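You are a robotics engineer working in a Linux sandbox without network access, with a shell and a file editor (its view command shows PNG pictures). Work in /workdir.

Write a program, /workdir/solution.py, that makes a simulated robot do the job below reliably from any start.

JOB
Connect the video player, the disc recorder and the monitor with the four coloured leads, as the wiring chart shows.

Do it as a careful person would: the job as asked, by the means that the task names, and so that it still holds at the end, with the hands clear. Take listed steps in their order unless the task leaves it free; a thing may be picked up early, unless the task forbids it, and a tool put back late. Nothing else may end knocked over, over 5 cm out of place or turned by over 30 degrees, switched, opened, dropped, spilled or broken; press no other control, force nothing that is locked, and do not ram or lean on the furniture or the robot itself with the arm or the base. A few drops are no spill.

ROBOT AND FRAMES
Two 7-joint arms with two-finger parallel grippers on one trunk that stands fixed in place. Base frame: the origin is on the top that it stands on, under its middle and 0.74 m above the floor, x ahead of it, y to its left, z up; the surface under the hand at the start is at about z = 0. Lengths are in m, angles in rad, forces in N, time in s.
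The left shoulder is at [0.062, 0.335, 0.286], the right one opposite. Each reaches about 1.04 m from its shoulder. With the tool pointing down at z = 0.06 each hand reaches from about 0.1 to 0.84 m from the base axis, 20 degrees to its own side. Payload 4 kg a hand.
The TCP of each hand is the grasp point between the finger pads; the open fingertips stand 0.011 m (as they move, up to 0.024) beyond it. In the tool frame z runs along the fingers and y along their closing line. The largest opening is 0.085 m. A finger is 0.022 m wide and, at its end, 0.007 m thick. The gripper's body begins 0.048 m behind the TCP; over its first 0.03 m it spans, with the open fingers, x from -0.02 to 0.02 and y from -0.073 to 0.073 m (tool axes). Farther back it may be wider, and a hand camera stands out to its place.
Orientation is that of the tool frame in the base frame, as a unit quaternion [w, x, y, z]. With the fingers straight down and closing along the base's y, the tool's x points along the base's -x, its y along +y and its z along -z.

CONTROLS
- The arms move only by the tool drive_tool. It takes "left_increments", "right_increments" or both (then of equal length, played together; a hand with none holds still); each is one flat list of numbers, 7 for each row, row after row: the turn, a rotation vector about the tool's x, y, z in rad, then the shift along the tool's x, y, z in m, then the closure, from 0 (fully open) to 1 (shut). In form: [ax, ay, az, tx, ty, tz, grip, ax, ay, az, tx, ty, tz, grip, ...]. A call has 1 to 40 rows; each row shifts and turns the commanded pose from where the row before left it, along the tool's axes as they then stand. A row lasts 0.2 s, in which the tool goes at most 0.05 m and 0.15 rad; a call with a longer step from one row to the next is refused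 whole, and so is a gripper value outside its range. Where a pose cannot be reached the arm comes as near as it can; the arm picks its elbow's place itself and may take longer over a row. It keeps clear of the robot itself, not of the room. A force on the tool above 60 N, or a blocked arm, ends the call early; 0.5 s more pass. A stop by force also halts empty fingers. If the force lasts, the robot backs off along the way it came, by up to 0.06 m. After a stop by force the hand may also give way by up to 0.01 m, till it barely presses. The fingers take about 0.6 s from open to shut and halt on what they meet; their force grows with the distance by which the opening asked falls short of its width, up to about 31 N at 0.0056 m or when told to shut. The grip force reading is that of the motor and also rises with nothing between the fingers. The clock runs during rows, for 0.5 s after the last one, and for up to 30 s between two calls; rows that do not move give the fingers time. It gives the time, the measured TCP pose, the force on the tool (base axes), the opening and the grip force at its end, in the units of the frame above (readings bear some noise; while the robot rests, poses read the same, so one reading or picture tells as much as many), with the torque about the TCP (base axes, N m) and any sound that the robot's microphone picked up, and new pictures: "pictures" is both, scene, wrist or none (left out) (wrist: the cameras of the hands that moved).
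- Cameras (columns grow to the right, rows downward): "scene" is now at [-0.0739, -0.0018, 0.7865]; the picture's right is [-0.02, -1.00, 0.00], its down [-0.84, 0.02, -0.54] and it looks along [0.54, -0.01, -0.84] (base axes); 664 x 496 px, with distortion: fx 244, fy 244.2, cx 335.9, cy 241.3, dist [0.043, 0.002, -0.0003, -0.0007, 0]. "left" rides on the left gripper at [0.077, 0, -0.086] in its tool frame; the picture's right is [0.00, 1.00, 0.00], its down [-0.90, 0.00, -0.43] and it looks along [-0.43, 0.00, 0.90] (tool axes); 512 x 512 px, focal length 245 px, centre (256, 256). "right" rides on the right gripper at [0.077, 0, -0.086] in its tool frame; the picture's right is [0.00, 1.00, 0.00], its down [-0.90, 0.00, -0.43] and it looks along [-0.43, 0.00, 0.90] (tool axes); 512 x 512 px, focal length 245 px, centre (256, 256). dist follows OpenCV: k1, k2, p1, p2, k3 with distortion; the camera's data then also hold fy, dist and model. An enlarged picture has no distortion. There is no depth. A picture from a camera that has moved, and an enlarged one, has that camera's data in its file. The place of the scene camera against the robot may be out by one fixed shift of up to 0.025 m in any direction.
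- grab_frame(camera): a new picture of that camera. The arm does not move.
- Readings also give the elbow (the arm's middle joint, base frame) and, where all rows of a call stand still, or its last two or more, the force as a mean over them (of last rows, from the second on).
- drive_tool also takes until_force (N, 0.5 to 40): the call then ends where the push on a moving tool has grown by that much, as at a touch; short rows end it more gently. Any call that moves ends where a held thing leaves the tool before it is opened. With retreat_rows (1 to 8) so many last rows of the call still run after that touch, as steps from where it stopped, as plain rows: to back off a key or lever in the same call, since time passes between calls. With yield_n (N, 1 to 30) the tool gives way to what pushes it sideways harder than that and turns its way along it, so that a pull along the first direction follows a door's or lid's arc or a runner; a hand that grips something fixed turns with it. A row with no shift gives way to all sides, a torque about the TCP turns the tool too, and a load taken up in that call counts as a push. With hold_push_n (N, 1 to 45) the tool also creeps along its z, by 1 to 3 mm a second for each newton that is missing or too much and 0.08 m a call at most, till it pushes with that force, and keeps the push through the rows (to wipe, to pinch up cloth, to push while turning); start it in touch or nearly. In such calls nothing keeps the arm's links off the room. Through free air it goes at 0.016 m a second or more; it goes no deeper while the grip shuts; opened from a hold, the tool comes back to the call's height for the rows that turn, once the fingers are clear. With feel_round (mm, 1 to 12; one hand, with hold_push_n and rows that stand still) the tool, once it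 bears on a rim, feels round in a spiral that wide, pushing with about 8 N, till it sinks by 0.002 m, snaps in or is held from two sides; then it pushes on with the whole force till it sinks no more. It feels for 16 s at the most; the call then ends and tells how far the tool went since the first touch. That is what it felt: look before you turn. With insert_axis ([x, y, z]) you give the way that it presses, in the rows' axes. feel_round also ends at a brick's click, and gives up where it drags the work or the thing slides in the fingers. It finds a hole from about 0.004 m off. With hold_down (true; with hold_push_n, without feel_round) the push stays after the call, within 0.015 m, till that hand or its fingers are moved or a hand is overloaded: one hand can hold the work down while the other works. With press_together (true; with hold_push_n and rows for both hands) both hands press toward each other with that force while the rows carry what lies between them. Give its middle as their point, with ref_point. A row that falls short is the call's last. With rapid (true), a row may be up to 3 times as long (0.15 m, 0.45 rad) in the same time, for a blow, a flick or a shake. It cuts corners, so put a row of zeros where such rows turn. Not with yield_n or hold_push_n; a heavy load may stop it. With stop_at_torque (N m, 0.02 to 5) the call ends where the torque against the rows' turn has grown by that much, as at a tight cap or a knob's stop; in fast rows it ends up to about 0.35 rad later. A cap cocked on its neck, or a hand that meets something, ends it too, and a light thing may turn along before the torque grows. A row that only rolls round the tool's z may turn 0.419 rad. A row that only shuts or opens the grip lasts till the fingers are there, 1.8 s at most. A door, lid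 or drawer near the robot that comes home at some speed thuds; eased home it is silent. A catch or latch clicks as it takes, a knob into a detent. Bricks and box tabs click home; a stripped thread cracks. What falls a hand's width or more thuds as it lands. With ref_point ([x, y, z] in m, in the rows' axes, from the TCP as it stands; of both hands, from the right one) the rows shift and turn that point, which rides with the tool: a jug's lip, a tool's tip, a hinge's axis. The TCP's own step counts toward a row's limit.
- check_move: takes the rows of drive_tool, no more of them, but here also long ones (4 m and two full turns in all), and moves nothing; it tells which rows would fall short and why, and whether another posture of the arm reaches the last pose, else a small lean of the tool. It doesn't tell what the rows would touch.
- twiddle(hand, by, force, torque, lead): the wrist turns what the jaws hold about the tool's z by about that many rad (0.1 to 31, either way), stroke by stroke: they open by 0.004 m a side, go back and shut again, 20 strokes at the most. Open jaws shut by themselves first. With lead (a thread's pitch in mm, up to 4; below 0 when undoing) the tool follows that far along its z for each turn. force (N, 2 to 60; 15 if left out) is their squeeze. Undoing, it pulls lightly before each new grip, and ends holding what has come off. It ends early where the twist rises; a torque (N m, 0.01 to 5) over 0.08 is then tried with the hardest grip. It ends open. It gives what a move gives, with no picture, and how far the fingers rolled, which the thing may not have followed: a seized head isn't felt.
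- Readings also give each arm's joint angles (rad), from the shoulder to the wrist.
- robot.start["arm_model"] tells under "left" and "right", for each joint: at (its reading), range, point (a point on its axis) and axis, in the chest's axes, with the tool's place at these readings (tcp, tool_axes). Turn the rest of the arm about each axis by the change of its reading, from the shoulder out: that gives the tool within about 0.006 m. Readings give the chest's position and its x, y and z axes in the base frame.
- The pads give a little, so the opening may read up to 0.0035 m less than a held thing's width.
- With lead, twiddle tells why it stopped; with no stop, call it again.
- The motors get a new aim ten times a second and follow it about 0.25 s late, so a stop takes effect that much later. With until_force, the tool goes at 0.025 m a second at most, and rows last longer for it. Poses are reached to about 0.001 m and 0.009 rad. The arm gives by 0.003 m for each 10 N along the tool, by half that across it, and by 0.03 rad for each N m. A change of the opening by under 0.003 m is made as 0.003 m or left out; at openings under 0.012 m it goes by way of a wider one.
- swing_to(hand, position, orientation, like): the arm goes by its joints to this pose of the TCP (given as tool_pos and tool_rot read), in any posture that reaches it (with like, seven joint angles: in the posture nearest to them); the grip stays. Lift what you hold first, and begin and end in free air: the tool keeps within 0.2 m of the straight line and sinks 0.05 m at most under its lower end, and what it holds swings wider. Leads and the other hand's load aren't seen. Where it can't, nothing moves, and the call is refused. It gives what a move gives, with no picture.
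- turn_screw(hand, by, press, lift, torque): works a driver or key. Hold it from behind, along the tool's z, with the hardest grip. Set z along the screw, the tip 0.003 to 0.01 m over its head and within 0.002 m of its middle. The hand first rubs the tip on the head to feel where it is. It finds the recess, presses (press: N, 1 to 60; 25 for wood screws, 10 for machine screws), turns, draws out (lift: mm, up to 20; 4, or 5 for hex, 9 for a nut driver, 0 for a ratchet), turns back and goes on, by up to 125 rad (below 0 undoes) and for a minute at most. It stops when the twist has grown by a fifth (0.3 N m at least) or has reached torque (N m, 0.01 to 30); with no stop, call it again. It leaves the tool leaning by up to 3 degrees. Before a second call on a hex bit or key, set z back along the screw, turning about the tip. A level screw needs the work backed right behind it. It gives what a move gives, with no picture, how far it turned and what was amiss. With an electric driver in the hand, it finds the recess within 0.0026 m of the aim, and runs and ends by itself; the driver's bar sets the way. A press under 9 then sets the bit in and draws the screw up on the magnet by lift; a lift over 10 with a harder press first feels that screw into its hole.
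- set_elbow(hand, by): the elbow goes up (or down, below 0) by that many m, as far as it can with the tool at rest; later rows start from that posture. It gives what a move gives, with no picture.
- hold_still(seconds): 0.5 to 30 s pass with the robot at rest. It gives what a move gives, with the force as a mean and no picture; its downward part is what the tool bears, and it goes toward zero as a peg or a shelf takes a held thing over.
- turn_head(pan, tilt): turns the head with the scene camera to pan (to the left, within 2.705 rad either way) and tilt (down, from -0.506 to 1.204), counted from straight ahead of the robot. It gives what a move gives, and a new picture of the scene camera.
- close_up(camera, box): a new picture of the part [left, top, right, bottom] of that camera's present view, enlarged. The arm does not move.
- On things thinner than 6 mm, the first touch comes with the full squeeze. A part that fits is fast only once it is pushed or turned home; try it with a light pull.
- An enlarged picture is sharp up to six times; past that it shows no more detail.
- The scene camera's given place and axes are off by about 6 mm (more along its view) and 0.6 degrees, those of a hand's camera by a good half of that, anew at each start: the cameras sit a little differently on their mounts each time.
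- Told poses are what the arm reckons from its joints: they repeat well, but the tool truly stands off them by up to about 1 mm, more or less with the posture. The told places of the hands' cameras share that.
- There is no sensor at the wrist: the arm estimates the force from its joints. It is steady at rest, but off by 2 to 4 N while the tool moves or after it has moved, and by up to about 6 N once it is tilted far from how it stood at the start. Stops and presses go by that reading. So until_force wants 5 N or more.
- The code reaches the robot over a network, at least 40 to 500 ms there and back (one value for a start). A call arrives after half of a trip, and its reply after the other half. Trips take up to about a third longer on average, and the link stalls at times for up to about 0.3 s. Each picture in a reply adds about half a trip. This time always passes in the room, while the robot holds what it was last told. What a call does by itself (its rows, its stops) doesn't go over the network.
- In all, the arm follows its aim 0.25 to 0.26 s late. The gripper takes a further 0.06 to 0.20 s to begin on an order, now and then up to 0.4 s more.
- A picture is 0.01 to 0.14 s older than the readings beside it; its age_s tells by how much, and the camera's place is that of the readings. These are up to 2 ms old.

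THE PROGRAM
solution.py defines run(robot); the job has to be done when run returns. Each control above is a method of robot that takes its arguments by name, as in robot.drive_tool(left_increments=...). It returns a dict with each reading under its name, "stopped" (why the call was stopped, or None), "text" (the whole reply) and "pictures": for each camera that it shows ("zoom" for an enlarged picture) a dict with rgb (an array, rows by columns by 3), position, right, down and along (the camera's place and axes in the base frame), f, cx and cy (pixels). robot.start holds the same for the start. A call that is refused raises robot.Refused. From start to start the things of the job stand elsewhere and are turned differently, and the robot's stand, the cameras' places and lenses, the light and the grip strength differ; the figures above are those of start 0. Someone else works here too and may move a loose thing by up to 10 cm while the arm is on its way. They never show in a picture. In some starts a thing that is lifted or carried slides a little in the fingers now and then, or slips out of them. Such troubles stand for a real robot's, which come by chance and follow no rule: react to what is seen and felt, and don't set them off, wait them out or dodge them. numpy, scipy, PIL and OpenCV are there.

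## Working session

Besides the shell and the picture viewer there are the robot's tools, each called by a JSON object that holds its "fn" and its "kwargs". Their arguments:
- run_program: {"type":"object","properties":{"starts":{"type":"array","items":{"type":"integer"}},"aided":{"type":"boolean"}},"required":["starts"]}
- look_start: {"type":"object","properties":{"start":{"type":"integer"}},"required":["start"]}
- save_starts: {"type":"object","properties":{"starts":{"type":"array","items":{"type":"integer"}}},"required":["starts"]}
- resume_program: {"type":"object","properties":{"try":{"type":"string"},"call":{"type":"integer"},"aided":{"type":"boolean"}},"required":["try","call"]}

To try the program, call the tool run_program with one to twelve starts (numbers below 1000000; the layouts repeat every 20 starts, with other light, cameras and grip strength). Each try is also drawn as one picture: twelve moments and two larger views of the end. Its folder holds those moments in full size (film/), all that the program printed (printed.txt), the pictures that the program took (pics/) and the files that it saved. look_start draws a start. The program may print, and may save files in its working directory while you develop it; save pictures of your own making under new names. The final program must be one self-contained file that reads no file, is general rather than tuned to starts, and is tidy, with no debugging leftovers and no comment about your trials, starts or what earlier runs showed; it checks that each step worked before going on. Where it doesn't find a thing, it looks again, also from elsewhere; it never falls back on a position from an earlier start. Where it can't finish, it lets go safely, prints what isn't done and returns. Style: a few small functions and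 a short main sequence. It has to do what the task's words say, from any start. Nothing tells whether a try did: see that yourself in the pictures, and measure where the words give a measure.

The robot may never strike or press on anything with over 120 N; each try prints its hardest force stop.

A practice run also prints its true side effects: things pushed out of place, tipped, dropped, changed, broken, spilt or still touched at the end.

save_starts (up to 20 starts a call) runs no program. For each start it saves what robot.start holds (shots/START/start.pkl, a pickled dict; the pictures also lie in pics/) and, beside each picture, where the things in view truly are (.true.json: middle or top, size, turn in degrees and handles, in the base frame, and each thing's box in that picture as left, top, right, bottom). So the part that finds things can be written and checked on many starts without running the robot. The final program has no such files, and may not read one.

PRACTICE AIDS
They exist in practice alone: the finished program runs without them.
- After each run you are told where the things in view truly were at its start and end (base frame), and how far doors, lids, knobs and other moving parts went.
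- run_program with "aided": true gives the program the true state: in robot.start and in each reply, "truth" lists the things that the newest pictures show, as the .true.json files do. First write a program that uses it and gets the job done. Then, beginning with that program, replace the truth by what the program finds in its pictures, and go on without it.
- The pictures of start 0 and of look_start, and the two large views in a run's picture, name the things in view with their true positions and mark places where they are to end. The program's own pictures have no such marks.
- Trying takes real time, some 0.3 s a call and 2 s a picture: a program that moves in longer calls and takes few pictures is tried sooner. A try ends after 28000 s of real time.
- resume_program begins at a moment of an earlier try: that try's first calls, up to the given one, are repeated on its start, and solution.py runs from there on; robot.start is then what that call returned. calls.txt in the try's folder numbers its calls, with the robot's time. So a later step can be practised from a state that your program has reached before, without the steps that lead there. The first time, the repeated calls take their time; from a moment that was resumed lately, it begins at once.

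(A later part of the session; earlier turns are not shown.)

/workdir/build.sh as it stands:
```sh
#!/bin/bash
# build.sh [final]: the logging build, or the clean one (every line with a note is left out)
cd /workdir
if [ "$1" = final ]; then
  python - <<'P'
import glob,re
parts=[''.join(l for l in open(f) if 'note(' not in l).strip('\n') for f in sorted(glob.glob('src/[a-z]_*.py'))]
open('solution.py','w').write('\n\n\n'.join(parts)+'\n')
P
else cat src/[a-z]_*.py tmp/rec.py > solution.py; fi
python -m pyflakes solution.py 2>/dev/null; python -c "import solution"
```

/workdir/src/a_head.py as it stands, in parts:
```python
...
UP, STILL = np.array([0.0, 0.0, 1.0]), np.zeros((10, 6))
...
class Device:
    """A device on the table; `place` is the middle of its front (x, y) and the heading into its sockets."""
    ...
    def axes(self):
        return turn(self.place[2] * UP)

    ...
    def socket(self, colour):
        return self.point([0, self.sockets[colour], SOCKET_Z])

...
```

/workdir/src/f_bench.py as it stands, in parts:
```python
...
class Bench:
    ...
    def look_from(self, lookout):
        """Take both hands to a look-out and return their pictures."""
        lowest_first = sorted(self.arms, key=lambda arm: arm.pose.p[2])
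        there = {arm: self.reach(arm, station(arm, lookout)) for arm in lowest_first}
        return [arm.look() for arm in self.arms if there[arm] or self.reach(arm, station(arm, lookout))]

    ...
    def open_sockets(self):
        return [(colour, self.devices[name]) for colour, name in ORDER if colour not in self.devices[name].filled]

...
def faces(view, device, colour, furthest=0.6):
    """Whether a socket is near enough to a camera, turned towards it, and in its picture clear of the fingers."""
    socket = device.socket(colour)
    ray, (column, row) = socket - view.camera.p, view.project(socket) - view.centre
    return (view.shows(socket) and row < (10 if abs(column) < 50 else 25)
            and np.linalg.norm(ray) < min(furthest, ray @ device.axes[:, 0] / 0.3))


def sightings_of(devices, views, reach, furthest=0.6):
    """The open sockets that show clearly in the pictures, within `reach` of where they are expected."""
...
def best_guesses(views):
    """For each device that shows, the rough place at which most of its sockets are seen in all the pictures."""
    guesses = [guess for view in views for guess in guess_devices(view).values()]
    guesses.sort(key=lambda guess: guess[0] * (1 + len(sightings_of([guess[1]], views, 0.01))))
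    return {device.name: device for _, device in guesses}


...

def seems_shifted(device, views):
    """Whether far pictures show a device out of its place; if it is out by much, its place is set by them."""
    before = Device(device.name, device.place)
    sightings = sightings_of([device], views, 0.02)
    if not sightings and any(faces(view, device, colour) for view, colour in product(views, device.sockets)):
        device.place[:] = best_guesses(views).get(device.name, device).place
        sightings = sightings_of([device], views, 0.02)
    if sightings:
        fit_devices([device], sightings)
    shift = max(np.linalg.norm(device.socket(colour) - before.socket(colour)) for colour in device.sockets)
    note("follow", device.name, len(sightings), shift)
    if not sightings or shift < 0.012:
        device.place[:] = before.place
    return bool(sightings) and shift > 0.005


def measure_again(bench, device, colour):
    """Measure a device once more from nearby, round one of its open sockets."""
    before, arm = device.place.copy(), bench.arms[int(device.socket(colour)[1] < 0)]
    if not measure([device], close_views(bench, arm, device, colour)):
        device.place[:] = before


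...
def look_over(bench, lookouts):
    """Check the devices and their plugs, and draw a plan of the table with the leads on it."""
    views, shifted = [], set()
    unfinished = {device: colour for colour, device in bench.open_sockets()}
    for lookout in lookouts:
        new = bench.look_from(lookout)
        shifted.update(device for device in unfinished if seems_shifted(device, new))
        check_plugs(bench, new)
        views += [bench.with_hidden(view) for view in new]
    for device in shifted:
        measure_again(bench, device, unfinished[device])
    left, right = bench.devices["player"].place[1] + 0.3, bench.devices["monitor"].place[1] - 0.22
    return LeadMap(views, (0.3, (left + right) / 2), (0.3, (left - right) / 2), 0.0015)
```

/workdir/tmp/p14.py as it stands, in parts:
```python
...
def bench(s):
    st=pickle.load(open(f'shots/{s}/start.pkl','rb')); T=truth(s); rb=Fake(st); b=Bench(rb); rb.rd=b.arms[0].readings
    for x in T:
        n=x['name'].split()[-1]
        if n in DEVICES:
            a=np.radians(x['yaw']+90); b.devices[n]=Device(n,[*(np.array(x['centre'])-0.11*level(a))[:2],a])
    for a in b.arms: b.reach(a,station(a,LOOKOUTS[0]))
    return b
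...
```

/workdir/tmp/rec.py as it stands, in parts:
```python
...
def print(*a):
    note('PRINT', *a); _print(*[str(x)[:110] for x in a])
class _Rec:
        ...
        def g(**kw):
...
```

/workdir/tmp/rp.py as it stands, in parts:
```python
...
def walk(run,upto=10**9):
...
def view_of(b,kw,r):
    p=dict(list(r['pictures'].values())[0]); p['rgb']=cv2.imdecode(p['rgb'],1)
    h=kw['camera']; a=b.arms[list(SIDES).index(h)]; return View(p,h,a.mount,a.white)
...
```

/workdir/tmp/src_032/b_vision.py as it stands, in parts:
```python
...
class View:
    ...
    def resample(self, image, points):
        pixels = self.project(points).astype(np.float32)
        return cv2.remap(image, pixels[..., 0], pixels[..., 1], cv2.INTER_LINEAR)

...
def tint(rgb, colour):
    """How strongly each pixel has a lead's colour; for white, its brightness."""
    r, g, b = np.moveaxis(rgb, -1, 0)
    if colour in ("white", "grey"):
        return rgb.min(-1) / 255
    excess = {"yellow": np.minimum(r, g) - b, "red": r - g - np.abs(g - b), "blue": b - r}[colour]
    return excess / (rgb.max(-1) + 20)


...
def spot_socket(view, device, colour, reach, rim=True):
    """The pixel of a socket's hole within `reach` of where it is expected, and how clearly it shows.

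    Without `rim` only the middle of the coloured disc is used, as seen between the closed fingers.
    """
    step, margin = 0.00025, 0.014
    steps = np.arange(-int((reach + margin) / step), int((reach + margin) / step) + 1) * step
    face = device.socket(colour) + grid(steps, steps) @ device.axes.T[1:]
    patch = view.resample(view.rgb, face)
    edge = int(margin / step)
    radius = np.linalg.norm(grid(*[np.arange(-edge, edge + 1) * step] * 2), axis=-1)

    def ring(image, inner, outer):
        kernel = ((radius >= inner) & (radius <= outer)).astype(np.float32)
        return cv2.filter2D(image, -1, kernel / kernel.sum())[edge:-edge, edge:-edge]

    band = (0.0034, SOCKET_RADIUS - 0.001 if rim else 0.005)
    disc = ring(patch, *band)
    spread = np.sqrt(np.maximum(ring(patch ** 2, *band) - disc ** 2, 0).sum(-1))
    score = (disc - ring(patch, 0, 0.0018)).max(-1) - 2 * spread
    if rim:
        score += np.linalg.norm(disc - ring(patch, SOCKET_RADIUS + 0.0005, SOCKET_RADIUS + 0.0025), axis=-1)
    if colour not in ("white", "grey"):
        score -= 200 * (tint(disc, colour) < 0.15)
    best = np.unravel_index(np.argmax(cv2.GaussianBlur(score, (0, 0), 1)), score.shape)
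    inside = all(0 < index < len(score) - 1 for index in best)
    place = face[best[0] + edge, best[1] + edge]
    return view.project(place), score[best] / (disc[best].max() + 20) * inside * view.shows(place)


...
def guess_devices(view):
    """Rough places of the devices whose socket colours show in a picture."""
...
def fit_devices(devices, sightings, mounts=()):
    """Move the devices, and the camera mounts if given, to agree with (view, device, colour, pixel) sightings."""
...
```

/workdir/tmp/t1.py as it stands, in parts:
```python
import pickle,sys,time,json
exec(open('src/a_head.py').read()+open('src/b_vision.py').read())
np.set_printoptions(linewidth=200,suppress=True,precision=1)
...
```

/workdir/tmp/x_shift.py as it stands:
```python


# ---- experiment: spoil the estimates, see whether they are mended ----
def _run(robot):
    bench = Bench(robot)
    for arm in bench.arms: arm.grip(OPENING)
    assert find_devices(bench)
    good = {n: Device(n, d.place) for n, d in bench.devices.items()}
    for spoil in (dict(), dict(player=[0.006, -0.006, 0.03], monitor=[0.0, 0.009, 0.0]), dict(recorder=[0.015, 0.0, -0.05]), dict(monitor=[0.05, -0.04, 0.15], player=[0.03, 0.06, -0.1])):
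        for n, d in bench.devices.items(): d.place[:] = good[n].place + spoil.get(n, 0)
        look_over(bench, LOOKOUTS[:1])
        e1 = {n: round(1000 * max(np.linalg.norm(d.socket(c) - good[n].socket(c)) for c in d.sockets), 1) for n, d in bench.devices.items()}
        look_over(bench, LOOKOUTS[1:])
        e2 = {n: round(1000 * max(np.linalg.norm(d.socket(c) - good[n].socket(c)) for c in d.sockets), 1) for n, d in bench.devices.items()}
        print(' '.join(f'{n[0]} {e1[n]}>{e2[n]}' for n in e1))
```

```bash
cd /workdir && cat tmp/e20.py; cat tmp/rp.py | head -60; ls runs | tail -40; cat tmp/lint.py
```

```text
"""draw the sightings of the far pictures: python tmp/e20.py RUN device n n .."""
exec(open('tmp/rp.py').read())
run,dev,ns=sys.argv[1],sys.argv[2],[int(x) for x in sys.argv[3:]]
ims=[]
for b,name,kw,r in walk(run,max(ns)):
    if name=='grab_frame' and b.n in ns:
        v=view_of(b,kw,r); d=b.devices[dev]; im=cv2.resize(v.rgb.astype(np.uint8)[:,:,::-1],None,fx=4,fy=4,interpolation=cv2.INTER_CUBIC)
        for c in d.sockets:
            e=v.project(d.socket(c)); cv2.drawMarker(im,tuple(int(x) for x in (e+0.5)*4),(0,255,0),cv2.MARKER_CROSS,8)
            out=[]
            for reach in (0.004,0.02):
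                p,q=spot_socket(v,d,c,reach); out.append((np.round(p-e,1),round(float(q),2)))
            cv2.circle(im,tuple(int(x) for x in (p+0.5)*4),5,(255,0,255),1)
            print(b.n,kw['camera'],c,bool(faces(v,d,c)),out)
        c0=(v.project(d.socket(list(d.sockets)[1]))*4).astype(int); c0=np.clip(c0,250,2048-250)
        ims.append(im[c0[1]-200:c0[1]+200,c0[0]-250:c0[0]+250])
tile(ims,min(4,len(ims)))
"""replay helper: walk(run) yields (bench, name, kw, reply) with bench state rebuilt from the log"""
import pickle,sys,time,json,glob,os
exec(''.join(open(f).read() for f in sorted(glob.glob('src/[a-z]_*.py'))))
def note(*a,**k): pass
np.set_printoptions(linewidth=200,suppress=True,precision=3)
class FakeRobot:
    def __init__(s,st): s.start=st
def walk(run,upto=10**9):
    st,log=pickle.load(open(f'runs/{run}/log.pkl','rb'))
    b=Bench(FakeRobot(st)); job=None; b.n=0
    sv=[kw['args'] for name,kw,r in log if name=='note' and kw['args'][0]=='survey']
    if sv:
        b.devices={n:Device(n,p) for n,p in sv[0][4].items()}
        for a,m in zip(b.arms,sv[0][5]): a.mount[:]=m
        import re
        line=[l for l in open(f'runs/{run}/notes.txt') if ' survey ' in l][-1]
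        for n,p in re.findall(r'(\w+):\[([^\]]*)\]',line): b.devices[n].place[:]=[float(x) for x in p.split()]
    for name,kw,r in log:
        if name=='note':
            a=kw['args']
            if a[0]=='job': job=(a[1],a[2])
            if a[0]=='push' and a[1] and 'snap' in a[1]: b.devices[job[1]].filled.add(job[0])
        else:
            b.n=r['n']
            if b.n>upto: return
            if r['pictures'] and b.n<60:
                a=b.arms[list(SIDES).index(kw['camera'])]; a.white=max(a.white,np.percentile(cv2.imdecode(list(r['pictures'].values())[0]['rgb'],1),99.9))
            b.arms[0].readings.update({k:v for k,v in r.items() if k!='pictures'})
        yield b,name,kw,r
def view_of(b,kw,r):
    p=dict(list(r['pictures'].values())[0]); p['rgb']=cv2.imdecode(p['rgb'],1)
    h=kw['camera']; a=b.arms[list(SIDES).index(h)]; return View(p,h,a.mount,a.white)
GOOD={f'027_start{s}':10**9 for s in (21,22,23,24,25,26,27,28,32)}
GOOD.update({'027_start20':236,'027_start29':226,'019_start33':10**9,'019_start35':10**9})
COL={'yellow':(0,255,255),'red':(0,0,255),'blue':(255,80,0),'white':(255,255,255)}
def draw(M):
    im=np.clip(sum(M.leads[c][...,None]*np.array(COL[c]) for c in COL)+M.unseen[...,None]*np.array([0,50,0]),0,255).astype(np.uint8)
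    return np.ascontiguousarray(im[::-1,::-1])
def tile(ims,k,out='tmp/o.png'):
    ims=list(ims)
    while len(ims)%k: ims.append(ims[0]*0)
    cv2.imwrite(out,np.vstack([np.hstack(ims[i:i+k]) for i in range(0,len(ims),k)]))
030_start126
030_start127
030_start128
030_start131
030_start132
030_start133
030_start136
030_start137
030_start139
030_start153
031_start160
031_start161
031_start162
031_start165
031_start166
031_start169
031_start170
031_start173
031_start174
031_start175
031_start177
031_start178
032_start180
032_start183
032_start184
032_start187
032_start188
032_start189
032_start191
032_start192
032_start193
032_start195
032_start196
032_start199
033_start187
033_start199
034_start187
035_start175
035_start193
035_start199
import ast,builtins,sys,re
src=open('solution.py').read(); t=ast.parse(src)
loads=[n.id for n in ast.walk(t) if isinstance(n,ast.Name) and isinstance(n.ctx,ast.Load)]+[n.attr for n in ast.walk(t) if isinstance(n,ast.Attribute) and isinstance(n.ctx,ast.Load)]
top=set()
for n in t.body:
    if isinstance(n,(ast.FunctionDef,ast.ClassDef)): top.add(n.name)
    elif isinstance(n,(ast.Import,ast.ImportFrom)): top|={a.asname or a.name for a in n.names}
    elif isinstance(n,ast.Assign): top|={m.id for x in n.targets for m in ast.walk(x) if isinstance(m,ast.Name)}
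print('unused top',top-set(loads))
for c in ast.walk(t):
    if isinstance(c,ast.ClassDef): print(c.name,'unused methods',[f.name for f in c.body if isinstance(f,ast.FunctionDef) and f.name not in loads and not f.name.startswith('__')])
fs=[f for n in t.body for f in ([n] if isinstance(n,ast.FunctionDef) else n.body if isinstance(n,ast.ClassDef) else []) if isinstance(f,ast.FunctionDef)]
for f in fs:
    st={n.id for n in ast.walk(f) if isinstance(n,ast.Name) and isinstance(n.ctx,ast.Store)}|{a.arg for a in ast.walk(f) if isinstance(a,ast.arg)}|{g.name for g in ast.walk(f) if isinstance(g,ast.FunctionDef) and g is not f}|{h.name for h in ast.walk(f) if isinstance(h,ast.ExceptHandler) and h.name}
    ld={n.id for n in ast.walk(f) if isinstance(n,ast.Name) and isinstance(n.ctx,ast.Load)}
    if st-ld-{'_','self'}: print(f.name,'unused',st-ld-{'_','self'})
    if ld-st-top-set(dir(builtins)): print(f.name,'UNDEFINED',ld-st-top-set(dir(builtins)))
print(len(fs),'functions; longest',sorted([(f.end_lineno-f.lineno+1,f.name) for f in fs])[-6:]); print('no doc',[f.name for f in fs if not ast.get_docstring(f) and f.end_lineno-f.lineno>3])
```

```bash
cd /workdir && cat > tmp/e23.py <<'E'
"""saturation of true white/grey sockets against that of coloured ones"""
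exec(open('tmp/rp.py').read())
out={}
for run in sys.argv[1:]:
    for b,name,kw,r in walk(run,220):
        if name=='grab_frame' and b.devices:
            v=view_of(b,kw,r)
            for d in b.devices.values():
                for c in set(d.sockets)-d.filled:
                    if faces(v,d,c):
                        p,q=spot_socket(v,d,c,0.004)
                        if q>0.25:
                            a=np.linspace(0,6.28,24); pts=d.socket(c)+0.0068*(np.outer(np.cos(a),d.axes[:,1])+np.outer(np.sin(a),UP))
                            px=v.resample(v.rgb,pts[None]).mean((0,1))
                            out.setdefault(c,[]).append(np.ptp(px)/(px.max()+20))
for c,x in out.items(): print(c,len(x),np.percentile(x,[0,1,5,50,95,99,100]))
E
python tmp/e23.py $(ls runs | grep ^031_)
```

```text
yellow 237 [0.512 0.516 0.539 0.642 0.815 0.829 0.84 ]
red 262 [0.439 0.484 0.528 0.647 0.734 0.753 0.77 ]
white 248 [0.    0.001 0.013 0.041 0.074 0.119 0.133]
blue 191 [0.31  0.407 0.422 0.546 0.625 0.641 0.644]
grey 50 [0.003 0.003 0.005 0.017 0.049 0.077 0.08 ]
```

```bash
cd /workdir && python - <<'E'
p='src/b_vision.py'; s=open(p).read()
old='''    if colour not in ("white", "grey"):
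        score -= 200 * (tint(disc, colour) < 0.15)
'''
new='''    if colour in ("white", "grey"):
        score -= 200 * (np.ptp(disc, axis=-1) > 0.3 * (disc.max(-1) + 20))
    else:
        score -= 200 * (tint(disc, colour) < 0.15)
'''
assert old in s; open(p,'w').write(s.replace(old,new))
E
bash build.sh; cat tmp/x_shift.py >> solution.py; grep -n "035" -r runs/035_start199/printed.txt | head -3; cat runs/035_start199/printed.txt; grep -n "follow\|measured" runs/035_start199/notes.txt | tail -22
```

```text
m 0.0>0.0 p 0.0>0.0 r 0.0>0.0
m 0.4>0.4 p 0.4>0.4 r 0.0>0.0
m 0.0>0.0 p 0.0>0.0 r 0.1>0.1
m 61.5>0.3 p 65.5>50.1 r 0.0>0.0
22:  62 t=125.4 follow monitor 2 0.0005
24:  66 t=132.0 follow player 1 0.0004
25:  66 t=132.0 follow recorder 3 0.0196
26:  66 t=132.0 follow monitor 1 0.0007
27:  73 t=145.8 measured 3 9 0.247 {recorder:[0.475 -0.0255 0.0023]} []
28:  77 t=152.7 follow player 2 0.0008
29:  77 t=152.7 follow recorder 7 0.0003
30:  77 t=152.7 follow monitor 2 0.0006
31:  81 t=157.9 follow player 3 0.0006
32:  81 t=157.9 follow recorder 2 0.0009
33:  81 t=157.9 follow monitor 2 0.0009
35:  85 t=164.9 follow player 0 0.0000
36:  85 t=164.9 follow recorder 8 0.0007
37:  85 t=164.9 follow monitor 0 0.0000
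38:  89 t=172.0 follow player 1 0.0209
39:  89 t=172.0 follow recorder 7 0.0006
40:  89 t=172.0 follow monitor 0 0.0000
41:  93 t=177.2 follow player 2 0.0096
42:  93 t=177.2 follow recorder 2 0.0004
43:  93 t=177.2 follow monitor 2 0.0619
44: 101 t=196.9 measured 3 5 0.261 {player:[0.470 0.368 0.0346]} []
45: 108 t=212.1 measured 3 5 0.147 {monitor:[0.431 -0.284 -0.183]} []
```

{"fn": "run_program", "kwargs": {"starts": [199,175], "aided": true}}

```text
start 199: the program ran to its end; ended at 220 s after 108 calls; force stops 0; side effects: none; picture: runs/036_start199/film.png
truly, at the start (base frame, m): yellow lead middle [0.403, 0.127, 0.003]; yellow plug middle [0.412, 0.35, 0.006], turned -2.0 degrees; yellow plug middle [0.39, -0.095, 0.006], turned 177.0 degrees; white lead middle [0.357, 0.215, 0.003]; white plug middle [0.364, 0.437, 0.006], turned -2.0 degrees; white plug middle [0.345, -0.008, 0.006], turned 177.0 degrees; red lead middle [0.247, -0.005, 0.003]; red plug middle [0.233, 0.217, 0.006], turned 4.0 degrees; red plug middle [0.257, -0.228, 0.006], turned -178.0 degrees; blue lead middle [0.325, -0.029, 0.003]; blue plug middle [0.308, 0.193, 0.006], turned 5.0 degrees; blue plug middle [0.339, -0.252, 0.006], turned -177.0 degrees; video player middle [0.582, 0.322, 0.05], turned -88.0 degrees; disc recorder middle [0.585, -0.025, 0.055], turned -90.0 degrees; video monitor middle [0.539, -0.305, 0.117], turned -101.0 degrees
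truly, at the end (base frame, m): yellow lead middle [0.403, 0.127, 0.003]; yellow plug middle [0.412, 0.35, 0.006], turned -2.0 degrees; yellow plug middle [0.39, -0.095, 0.006], turned 177.0 degrees; white lead middle [0.357, 0.215, 0.003]; white plug middle [0.364, 0.437, 0.006], turned -2.0 degrees; white plug middle [0.345, -0.008, 0.006], turned 177.0 degrees; red lead middle [0.247, -0.005, 0.003]; red plug middle [0.233, 0.217, 0.006], turned 4.0 degrees; red plug middle [0.257, -0.228, 0.006], turned -178.0 degrees; blue lead middle [0.325, -0.029, 0.003]; blue plug middle [0.308, 0.193, 0.006], turned 5.0 degrees; blue plug middle [0.339, -0.252, 0.006], turned -177.0 degrees; video monitor middle [0.539, -0.305, 0.117], turned -101.0 degrees; video player middle [0.582, 0.322, 0.05], turned -88.0 degrees
m 0.0>0.0 p 0.0>0.0 r 0.0>0.0
m 0.4>0.4 p 0.5>0.5 r 0.0>0.0
m 0.0>0.0 p 0.0>0.0 r 0.2>0.2
m 61.5>0.5 p 65.5>50.4 r 0.0>0.0

start 175: the program ran to its end; ended at 299 s after 122 calls; force stops 0; side effects: none; picture: runs/036_start175/film.png
truly, at the start (base frame, m): yellow lead middle [0.354, -0.072, 0.003]; yellow plug middle [0.386, 0.149, 0.006], turned -10.0 degrees; yellow plug middle [0.307, -0.29, 0.006], turned 163.0 degrees; white lead middle [0.331, 0.014, 0.003]; white plug middle [0.348, 0.236, 0.006], turned -3.0 degrees; white plug middle [0.294, -0.206, 0.006], turned 167.0 degrees; red lead middle [0.242, -0.096, 0.003]; red plug middle [0.281, 0.123, 0.006], turned -13.0 degrees; red plug middle [0.181, -0.308, 0.006], turned 156.0 degrees; blue lead middle [0.205, -0.173, 0.003]; blue plug middle [0.213, 0.047, 0.006], turned -15.0 degrees; blue plug middle [0.203, -0.392, 0.006], turned 168.0 degrees; video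 monitor middle [0.585, -0.445, 0.117], turned -90.0 degrees; disc recorder middle [0.56, -0.18, 0.055], turned -93.0 degrees; video player middle [0.563, 0.172, 0.05], turned -91.0 degrees
truly, at the end (base frame, m): yellow lead middle [0.354, -0.072, 0.003]; yellow plug middle [0.386, 0.149, 0.006], turned -10.0 degrees; yellow plug middle [0.307, -0.29, 0.006], turned 163.0 degrees; white lead middle [0.331, 0.014, 0.003]; white plug middle [0.348, 0.236, 0.006], turned -3.0 degrees; white plug middle [0.294, -0.206, 0.006], turned 167.0 degrees; red lead middle [0.242, -0.096, 0.003]; red plug middle [0.281, 0.123, 0.006], turned -13.0 degrees; red plug middle [0.181, -0.308, 0.006], turned 156.0 degrees; blue lead middle [0.205, -0.173, 0.003]; blue plug middle [0.213, 0.047, 0.006], turned -15.0 degrees; blue plug middle [0.203, -0.392, 0.006], turned 168.0 degrees; disc recorder middle [0.56, -0.18, 0.055], turned -93.0 degrees; video player middle [0.563, 0.172, 0.05], turned -91.0 degrees; video monitor middle [0.585, -0.445, 0.117], turned -90.0 degrees
m 0.0>0.0 p 0.0>0.0 r 0.0>0.0
m 9.0>1.7 p 1.3>1.3 r 0.0>0.0
m 0.0>0.0 p 0.0>0.0 r 0.7>0.7
m 61.8>1.7 p 65.7>65.7 r 0.0>0.0
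```

```bash
cd /workdir && for r in 036_start199 036_start175; do grep -n "follow\|measured\|survey" runs/$r/notes.txt | (head -1; tail -12); done
cat > tmp/e24.py <<'E'
exec(open('tmp/rp.py').read())
run=sys.argv[1]; lo=int(sys.argv[2])
vs=[]
for b,name,kw,r in walk(run):
    if name=='grab_frame' and b.n>=lo: vs.append((b.n,view_of(b,kw,r)))
good=b.devices['player']; print('good',good.place)
for n,v in vs:
    d=Device('player',good.place+[0.03,0.06,-0.1])
    print(n,v.hand,[(c,bool(faces(v,d,c)),round(float(spot_socket(v,d,c,0.02)[1]),2)) for c in d.sockets],'| good',[(c,bool(faces(v,good,c)),round(float(spot_socket(v,good,c,0.005)[1]),2)) for c in d.sockets],{k:(round(float(s),2),np.round(g.place,3)) for k,(s,g) in guess_devices(v).items() if k=='player'})
E
python tmp/e24.py 036_start199 83; python tmp/e24.py 036_start175 98
```

```text
1:  25 t= 50.4 survey 6 24 0.207 {monitor:[0.431 -0.284 -0.189] player:[0.471 0.318 0.0308] recorder:[0.475 -0.0256 0.0011]} [[-0.0002 0.0030 0.0098 -0.0038 0.0040 -0.0043] [-0.0023 0.0038 -0.0005 0.0028 -0.0061 0.0057]]
1:  29 t= 73.8 survey 6 23 0.506 {monitor:[0.473 -0.444 -0.0111] player:[0.453 0.174 -0.0293] recorder:[0.450 -0.172 -0.0617]} [[0.0027 0.0032 -0.0001 -0.0044 0.0040 -0.0024] [-0.0006 -0.0012 -0.0102 -0.0070 -0.0010 0.0057]]
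good [0.471 0.318 0.031]
84 left [('yellow', False, -0.05), ('white', False, 0.0), ('red', False, -0.0)] | good [('yellow', False, 0.94), ('white', False, -0.26), ('red', True, 0.43)] {}
85 right [('yellow', False, -0.0), ('white', False, 0.0), ('red', False, -0.0)] | good [('yellow', False, -0.0), ('white', False, 0.0), ('red', False, 0.2)] {}
88 left [('yellow', False, -0.0), ('white', False, 0.34), ('red', True, 0.36)] | good [('yellow', False, 1.02), ('white', True, 1.38), ('red', True, 0.56)] {'player': (0.53, array([0.472, 0.318, 0.03 ]))}
89 right [('yellow', False, -0.0), ('white', False, 0.0), ('red', False, -0.0)] | good [('yellow', False, -0.0), ('white', False, 0.0), ('red', False, -0.0)] {}
92 left [('yellow', True, -0.18), ('white', True, 0.55), ('red', True, -2.8)] | good [('yellow', True, 0.97), ('white', True, 1.38), ('red', True, 0.61)] {'player': (0.49, array([0.472, 0.318, 0.033]))}
93 right [('yellow', False, -0.0), ('white', False, 0.0), ('red', False, -0.0)] | good [('yellow', False, -0.0), ('white', False, 0.0), ('red', False, -0.0)] {}
95 left [('yellow', True, -0.02), ('white', True, 0.72), ('red', True, 0.43)] | good [('yellow', True, 1.45), ('white', True, 1.85), ('red', True, 1.1)] {'player': (0.44, array([0.473, 0.318, 0.034]))}
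97 left [('yellow', True, -0.01), ('white', False, 0.14), ('red', False, 0.59)] | good [('yellow', True, 1.42), ('white', True, 1.82), ('red', False, 1.08)] {'player': (0.49, array([0.474, 0.318, 0.023]))}
99 left [('yellow', True, -0.08), ('white', False, 0.3), ('red', False, -0.0)] | good [('yellow', True, 1.27), ('white', True, 1.58), ('red', False, 0.58)] {'player': (0.34, array([0.473, 0.318, 0.031]))}
103 right [('yellow', False, -0.0), ('white', False, 0.0), ('red', False, -0.0)] | good [('yellow', False, -0.0), ('white', False, 0.0), ('red', False, -0.0)] {}
105 right [('yellow', False, -0.0), ('white', False, 0.0), ('red', False, -0.0)] | good [('yellow', False, -0.0), ('white', False, 0.0), ('red', False, -0.0)] {}
107 right [('yellow', False, -0.0), ('white', False, 0.0), ('red', False, -0.0)] | good [('yellow', False, -0.0), ('white', False, 0.0), ('red', False, -0.0)] {}
good [ 0.453  0.174 -0.029]
100 left [('yellow', True, -5.09), ('white', True, 0.39), ('red', True, 0.89)] | good [('yellow', True, 1.36), ('white', True, 1.83), ('red', True, 0.85)] {'player': (0.57, array([ 0.456,  0.174, -0.03 ]))}
101 right [('yellow', False, -0.0), ('white', False, 0.0), ('red', True, 0.24)] | good [('yellow', False, -0.0), ('white', True, 0.0), ('red', True, 0.0)] {}
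104 left [('yellow', True, -4.48), ('white', True, 0.51), ('red', True, -0.0)] | good [('yellow', True, 1.25), ('white', True, 1.7), ('red', False, -0.0)] {}
105 right [('yellow', False, -0.0), ('white', False, 0.0), ('red', False, -0.0)] | good [('yellow', False, -0.0), ('white', False, 0.0), ('red', False, -0.0)] {}
107 right [('yellow', False, -0.0), ('white', False, 0.0), ('red', False, -0.0)] | good [('yellow', False, -0.0), ('white', False, 0.0), ('red', False, -0.0)] {}
109 right [('yellow', False, -0.0), ('white', False, 0.0), ('red', False, -0.0)] | good [('yellow', False, -0.0), ('white', False, 0.0), ('red', False, -0.0)] {}
113 right [('yellow', False, -0.0), ('white', False, 0.0), ('red', False, -0.2)] | good [('yellow', False, -0.0), ('white', False, -0.0), ('red', False, -0.0)] {}
116 left [('yellow', True, -4.68), ('white', True, 0.62), ('red', True, 0.98)] | good [('yellow', True, 1.54), ('white', True, 2.0), ('red', True, 1.12)] {'player': (0.56, array([ 0.454,  0.174, -0.021]))}
118 left [('yellow', True, -0.0), ('white', True, 0.46), ('red', True, -3.03)] | good [('yellow', True, 1.54), ('white', True, 1.98), ('red', False, 0.97)] {'player': (0.44, array([ 0.455,  0.173, -0.019]))}
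120 left [('yellow', False, -2.04), ('white', False, 0.06), ('red', False, -2.38)] | good [('yellow', False, -0.0), ('white', False, 0.0), ('red', False, -0.0)] {'player': (0.26, array([ 0.455,  0.176, -0.023]))}
```

```bash
cd /workdir && python - <<'E'
p='src/f_bench.py'; s=open(p).read()
a=s.index('def seems_shifted'); b=s.index('def measure_again')
new='''def seems_shifted(device, guess, views):
    """Whether far pictures show a device out of its place; if it is out by much, its place is set by them."""
    def sockets_seen(at):
        return len({colour for _, _, colour, _ in sightings_of([at], views, 0.007)} - device.filled)

    before = Device(device.name, device.place)
    if np.linalg.norm((guess.place - device.place)[:2]) < 0.13 and sockets_seen(guess) > max(1, sockets_seen(device)):
        note("guess taken", device.name, guess.place - device.place)
        device.place[:] = guess.place
    sightings = sightings_of([device], views, 0.02)
    if sightings:
        fit_devices([device], sightings)
    shift = max(np.linalg.norm(device.socket(colour) - before.socket(colour)) for colour in device.sockets)
    note("follow", device.name, len(sightings), shift)
    if shift < 0.012:
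        device.place[:] = before.place
    return shift > 0.005


'''
s=s[:a]+new+s[b:]
old='''        new = bench.look_from(lookout)
        shifted.update(device for device in unfinished if seems_shifted(device, new))
'''
new2='''        new = bench.look_from(lookout)
        guesses = best_guesses(new)
        shifted.update(device for device in unfinished if seems_shifted(device, guesses.get(device.name, device), new))
'''
assert old in s; s=s.replace(old,new2)
open(p,'w').write(s)
E
cat > tmp/e25.py <<'E'
"""replay seems_shifted on the far pictures of logged runs"""
exec(open('tmp/rp.py').read())
import time
tot=0; T=0; N=[]
def note(*a,**k): N.append(a)
for run in sys.argv[1:]:
    last=None; first=None
    sv=int([l for l in open(f'runs/{run}/notes.txt') if ' survey ' in l][-1].split()[0])
    for b,name,kw,r in walk(run):
        if name=='grab_frame' and b.n>sv:
            v=view_of(b,kw,r)
            if last and last[0]==b.n-1:
                views=[last[1],v]; t=time.time(); g=best_guesses(views); tot+=1
                for d in {d for c,d in b.open_sockets()}:
                    keep=d.place.copy(); N.clear()
                    s=seems_shifted(d,g.get(d.name,d),views)
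                    if s or len(N)>1: print(run,b.n,s,[tuple(np.round(x,3) if not isinstance(x,str) else x for x in a) for a in N],d.filled)
                    d.place[:]=keep
                T+=time.time()-t
            last=(b.n,v)
print(tot,'looks',T/tot,'s each')
E
python tmp/e25.py $(ls runs | grep -E '^03[013]_') 2>&1 | sed 's/np.float64//g; s/np.int64//g' | cut -c1-220 | tail -40
```

```text
030_start137 23 False [('guess taken', 'player', array([ 0.   , -0.001, -0.005])), ('follow', 'player', (2), (0.0))] set()
031_start178 22 True [('follow', 'recorder', (6), (0.005))] set()
031_start178 22 True [('follow', 'player', (2), (0.006))] set()
441 looks 1.0588803442697676 s each
```

```bash
cd /workdir && bash build.sh; cat tmp/x_shift.py >> solution.py; grep -n "survey" runs/031_start178/notes.txt | cut -c1-200
```

```text
1:  20 t= 36.8 survey 6 25 0.319 {monitor:[0.437 -0.396 -0.0503] player:[0.468 0.222 0.0267] recorder:[0.457 -0.121 0.0546]} [[0.0015 0.0010 -0.0070 0.0010 -0.0014 0.0006] [-0.0001 -0.0026 -0.0029 -0.
```

{"fn": "run_program", "kwargs": {"starts": [199,175], "aided": true}}

```text
start 199: the program ran to its end; ended at 225 s after 104 calls; force stops 0; side effects: none; picture: runs/037_start199/film.png
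truly, at the start (base frame, m): yellow lead middle [0.403, 0.127, 0.003]; yellow plug middle [0.412, 0.35, 0.006], turned -2.0 degrees; yellow plug middle [0.39, -0.095, 0.006], turned 177.0 degrees; white lead middle [0.357, 0.215, 0.003]; white plug middle [0.364, 0.437, 0.006], turned -2.0 degrees; white plug middle [0.345, -0.008, 0.006], turned 177.0 degrees; red lead middle [0.247, -0.005, 0.003]; red plug middle [0.233, 0.217, 0.006], turned 4.0 degrees; red plug middle [0.257, -0.228, 0.006], turned -178.0 degrees; blue lead middle [0.325, -0.029, 0.003]; blue plug middle [0.308, 0.193, 0.006], turned 5.0 degrees; blue plug middle [0.339, -0.252, 0.006], turned -177.0 degrees; video player middle [0.582, 0.322, 0.05], turned -88.0 degrees; disc recorder middle [0.585, -0.025, 0.055], turned -90.0 degrees; video monitor middle [0.539, -0.305, 0.117], turned -101.0 degrees
truly, at the end (base frame, m): yellow lead middle [0.403, 0.127, 0.003]; yellow plug middle [0.412, 0.35, 0.006], turned -2.0 degrees; yellow plug middle [0.39, -0.095, 0.006], turned 177.0 degrees; white lead middle [0.357, 0.215, 0.003]; white plug middle [0.364, 0.437, 0.006], turned -2.0 degrees; white plug middle [0.345, -0.008, 0.006], turned 177.0 degrees; red lead middle [0.247, -0.005, 0.003]; red plug middle [0.233, 0.217, 0.006], turned 4.0 degrees; red plug middle [0.257, -0.228, 0.006], turned -178.0 degrees; blue lead middle [0.325, -0.029, 0.003]; blue plug middle [0.308, 0.193, 0.006], turned 5.0 degrees; blue plug middle [0.339, -0.252, 0.006], turned -177.0 degrees; video monitor middle [0.539, -0.305, 0.117], turned -101.0 degrees; video player middle [0.582, 0.322, 0.05], turned -88.0 degrees
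p 0.0>0.0 m 0.0>0.0 r 0.0>0.0
p 0.4>0.4 m 0.2>0.2 r 0.0>0.0
p 0.0>0.0 m 0.0>0.0 r 0.2>0.2
p 65.5>0.5 m 61.5>0.1 r 0.0>0.0

start 175: the program ran to its end; ended at 263 s after 104 calls; force stops 0; side effects: none; picture: runs/037_start175/film.png
truly, at the start (base frame, m): yellow lead middle [0.354, -0.072, 0.003]; yellow plug middle [0.386, 0.149, 0.006], turned -10.0 degrees; yellow plug middle [0.307, -0.29, 0.006], turned 163.0 degrees; white lead middle [0.331, 0.014, 0.003]; white plug middle [0.348, 0.236, 0.006], turned -3.0 degrees; white plug middle [0.294, -0.206, 0.006], turned 167.0 degrees; red lead middle [0.242, -0.096, 0.003]; red plug middle [0.281, 0.123, 0.006], turned -13.0 degrees; red plug middle [0.181, -0.308, 0.006], turned 156.0 degrees; blue lead middle [0.205, -0.173, 0.003]; blue plug middle [0.213, 0.047, 0.006], turned -15.0 degrees; blue plug middle [0.203, -0.392, 0.006], turned 168.0 degrees; video monitor middle [0.585, -0.445, 0.117], turned -90.0 degrees; disc recorder middle [0.56, -0.18, 0.055], turned -93.0 degrees; video player middle [0.563, 0.172, 0.05], turned -91.0 degrees
truly, at the end (base frame, m): yellow lead middle [0.354, -0.072, 0.003]; yellow plug middle [0.386, 0.149, 0.006], turned -10.0 degrees; yellow plug middle [0.307, -0.29, 0.006], turned 163.0 degrees; white lead middle [0.331, 0.014, 0.003]; white plug middle [0.348, 0.236, 0.006], turned -3.0 degrees; white plug middle [0.294, -0.206, 0.006], turned 167.0 degrees; red lead middle [0.242, -0.096, 0.003]; red plug middle [0.281, 0.123, 0.006], turned -13.0 degrees; red plug middle [0.181, -0.308, 0.006], turned 156.0 degrees; blue lead middle [0.205, -0.173, 0.003]; blue plug middle [0.213, 0.047, 0.006], turned -15.0 degrees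; blue plug middle [0.203, -0.392, 0.006], turned 168.0 degrees; video monitor middle [0.585, -0.445, 0.117], turned -90.0 degrees; disc recorder middle [0.56, -0.18, 0.055], turned -93.0 degrees; video player middle [0.563, 0.172, 0.05], turned -91.0 degrees
m 0.0>0.0 r 0.0>0.0 p 0.0>0.0
m 9.0>0.6 r 0.0>0.0 p 1.1>1.1
m 0.0>0.0 r 0.3>0.3 p 0.0>0.0
m 61.9>61.9 r 0.0>0.0 p 1.2>1.2
```

```bash
cd /workdir && grep -n "follow\|measured\|guess" runs/037_start175/notes.txt | tail -14
cat > tmp/e24.py <<'E'
exec(open('tmp/rp.py').read())
run=sys.argv[1]; lo=int(sys.argv[2]); D=sys.argv[3]
vs=[]
for b,name,kw,r in walk(run):
    if name=='grab_frame' and b.n>=lo: vs.append((b.n,view_of(b,kw,r)))
good=b.devices[D]; print('good',good.place)
for n,v in vs:
    g=guess_devices(v).get(D)
    f=lambda d:[(c,bool(faces(v,d,c)),round(float(spot_socket(v,d,c,0.007)[1]),2)) for c in d.sockets]
    print(n,v.hand,'good',f(good),g and (round(float(g[0]),2),np.round(g[1].place,3),f(g[1])))
E
python tmp/e24.py 037_start175 84 monitor
```

```text
33:  85 t=217.6 follow player 2 0.0011
34:  85 t=217.6 follow recorder 4 0.0024
35:  85 t=217.6 follow monitor 2 0.0023
37:  89 t=226.6 guess taken player [-0.0286 -0.0589 0.106]
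38:  89 t=226.6 follow player 5 0.0638
39:  89 t=226.6 follow recorder 4 0.0025
40:  89 t=226.6 follow monitor 0 0.0000
41:  96 t=246.9 measured 3 9 0.628 {player:[0.454 0.175 -0.0248]} []
42: 100 t=254.1 follow player 5 0.0006
43: 100 t=254.1 follow recorder 5 0.0018
44: 100 t=254.1 follow monitor 0 0.0000
45: 104 t=261.4 follow player 2 0.0016
46: 104 t=261.4 follow recorder 4 0.0026
47: 104 t=261.4 follow monitor 0 0.0000
good [ 0.474 -0.443 -0.008]
84 left good [('blue', False, -0.0), ('grey', False, 0.0)] None
85 right good [('blue', True, 0.63), ('grey', True, 0.84)] (0.54, array([ 0.475, -0.445, -0.02 ]), [('blue', True, 0.62), ('grey', False, 0.84)])
88 left good [('blue', False, -0.0), ('grey', False, 0.0)] None
89 right good [('blue', False, -0.0), ('grey', False, 1.03)] None
91 left good [('blue', False, -0.0), ('grey', False, 0.0)] None
93 left good [('blue', False, -0.0), ('grey', False, 0.0)] None
95 left good [('blue', False, -0.0), ('grey', False, 0.0)] None
99 left good [('blue', False, -0.0), ('grey', False, 0.0)] None
100 right good [('blue', False, -1.81), ('grey', False, 0.28)] None
103 left good [('blue', False, -0.0), ('grey', False, 0.0)] None
104 right good [('blue', True, 0.65), ('grey', True, 0.86)] (0.58, array([ 0.475, -0.445, -0.02 ]), [('blue', True, 0.64), ('grey', False, 0.85)])
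```

```bash
cd /workdir && python - <<'E'
p='src/f_bench.py'; s=open(p).read()
old='''    if np.linalg.norm((guess.place - device.place)[:2]) < 0.13 and sockets_seen(guess) > max(1, sockets_seen(device)):
'''
new='''    measurable = len(device.sockets) - len(device.filled) >= 2
    if measurable and np.hypot(*(guess.place - device.place)[:2]) < 0.13 and sockets_seen(guess) > sockets_seen(device):
'''
assert old in s; open(p,'w').write(s.replace(old,new))
E
python tmp/e25.py $(ls runs | grep -E '^03[013]_') 2>&1 | sed 's/np.float64//g; s/np.int64//g' | cut -c1-220 | tail -40; bash build.sh; awk 'length>120' solution.py | grep -v "note(" | head
```

```text
030_start131 22 False [('guess taken', 'monitor', array([-0.003,  0.002, -0.043])), ('follow', 'monitor', (1), (0.001))] set()
030_start131 35 False [('guess taken', 'monitor', array([-0.003,  0.002, -0.043])), ('follow', 'monitor', (1), (0.001))] set()
030_start131 62 False [('guess taken', 'monitor', array([-0.002,  0.001, -0.013])), ('follow', 'monitor', (1), (0.001))] set()
030_start131 94 False [('guess taken', 'monitor', array([-0.001,  0.001, -0.013])), ('follow', 'monitor', (1), (0.001))] set()
030_start131 118 False [('guess taken', 'monitor', array([-0.003,  0.002, -0.043])), ('follow', 'monitor', (1), (0.001))] set()
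030_start136 87 False [('guess taken', 'monitor', array([-0.001, -0.001, -0.025])), ('follow', 'monitor', (1), (0.002))] set()
030_start137 23 False [('guess taken', 'player', array([ 0.   , -0.001, -0.005])), ('follow', 'player', (2), (0.0))] set()
031_start178 22 True [('follow', 'recorder', (6), (0.005))] set()
031_start178 22 True [('follow', 'player', (2), (0.006))] set()
441 looks 0.8206327896810173 s each
    if isinstance(x, (float, np.floating)): return ('%.4f' % x) if abs(x) < 0.1 else ('%.3f' % x if abs(x) < 10 else '%.0f' % x)
    r.log.append(('note', dict(args=[str(x) if isinstance(x, Exception) else x for x in a], **{q: (tuple(v) if isinstance(v, Pose) else v) for q, v in k.items()}), {'pictures': {}}))
            r['pictures'] = {k: {**v, 'rgb': cv2.imencode('.png', v['rgb'])[1]} for k, v in (rep.get('pictures') or {}).items()}
```

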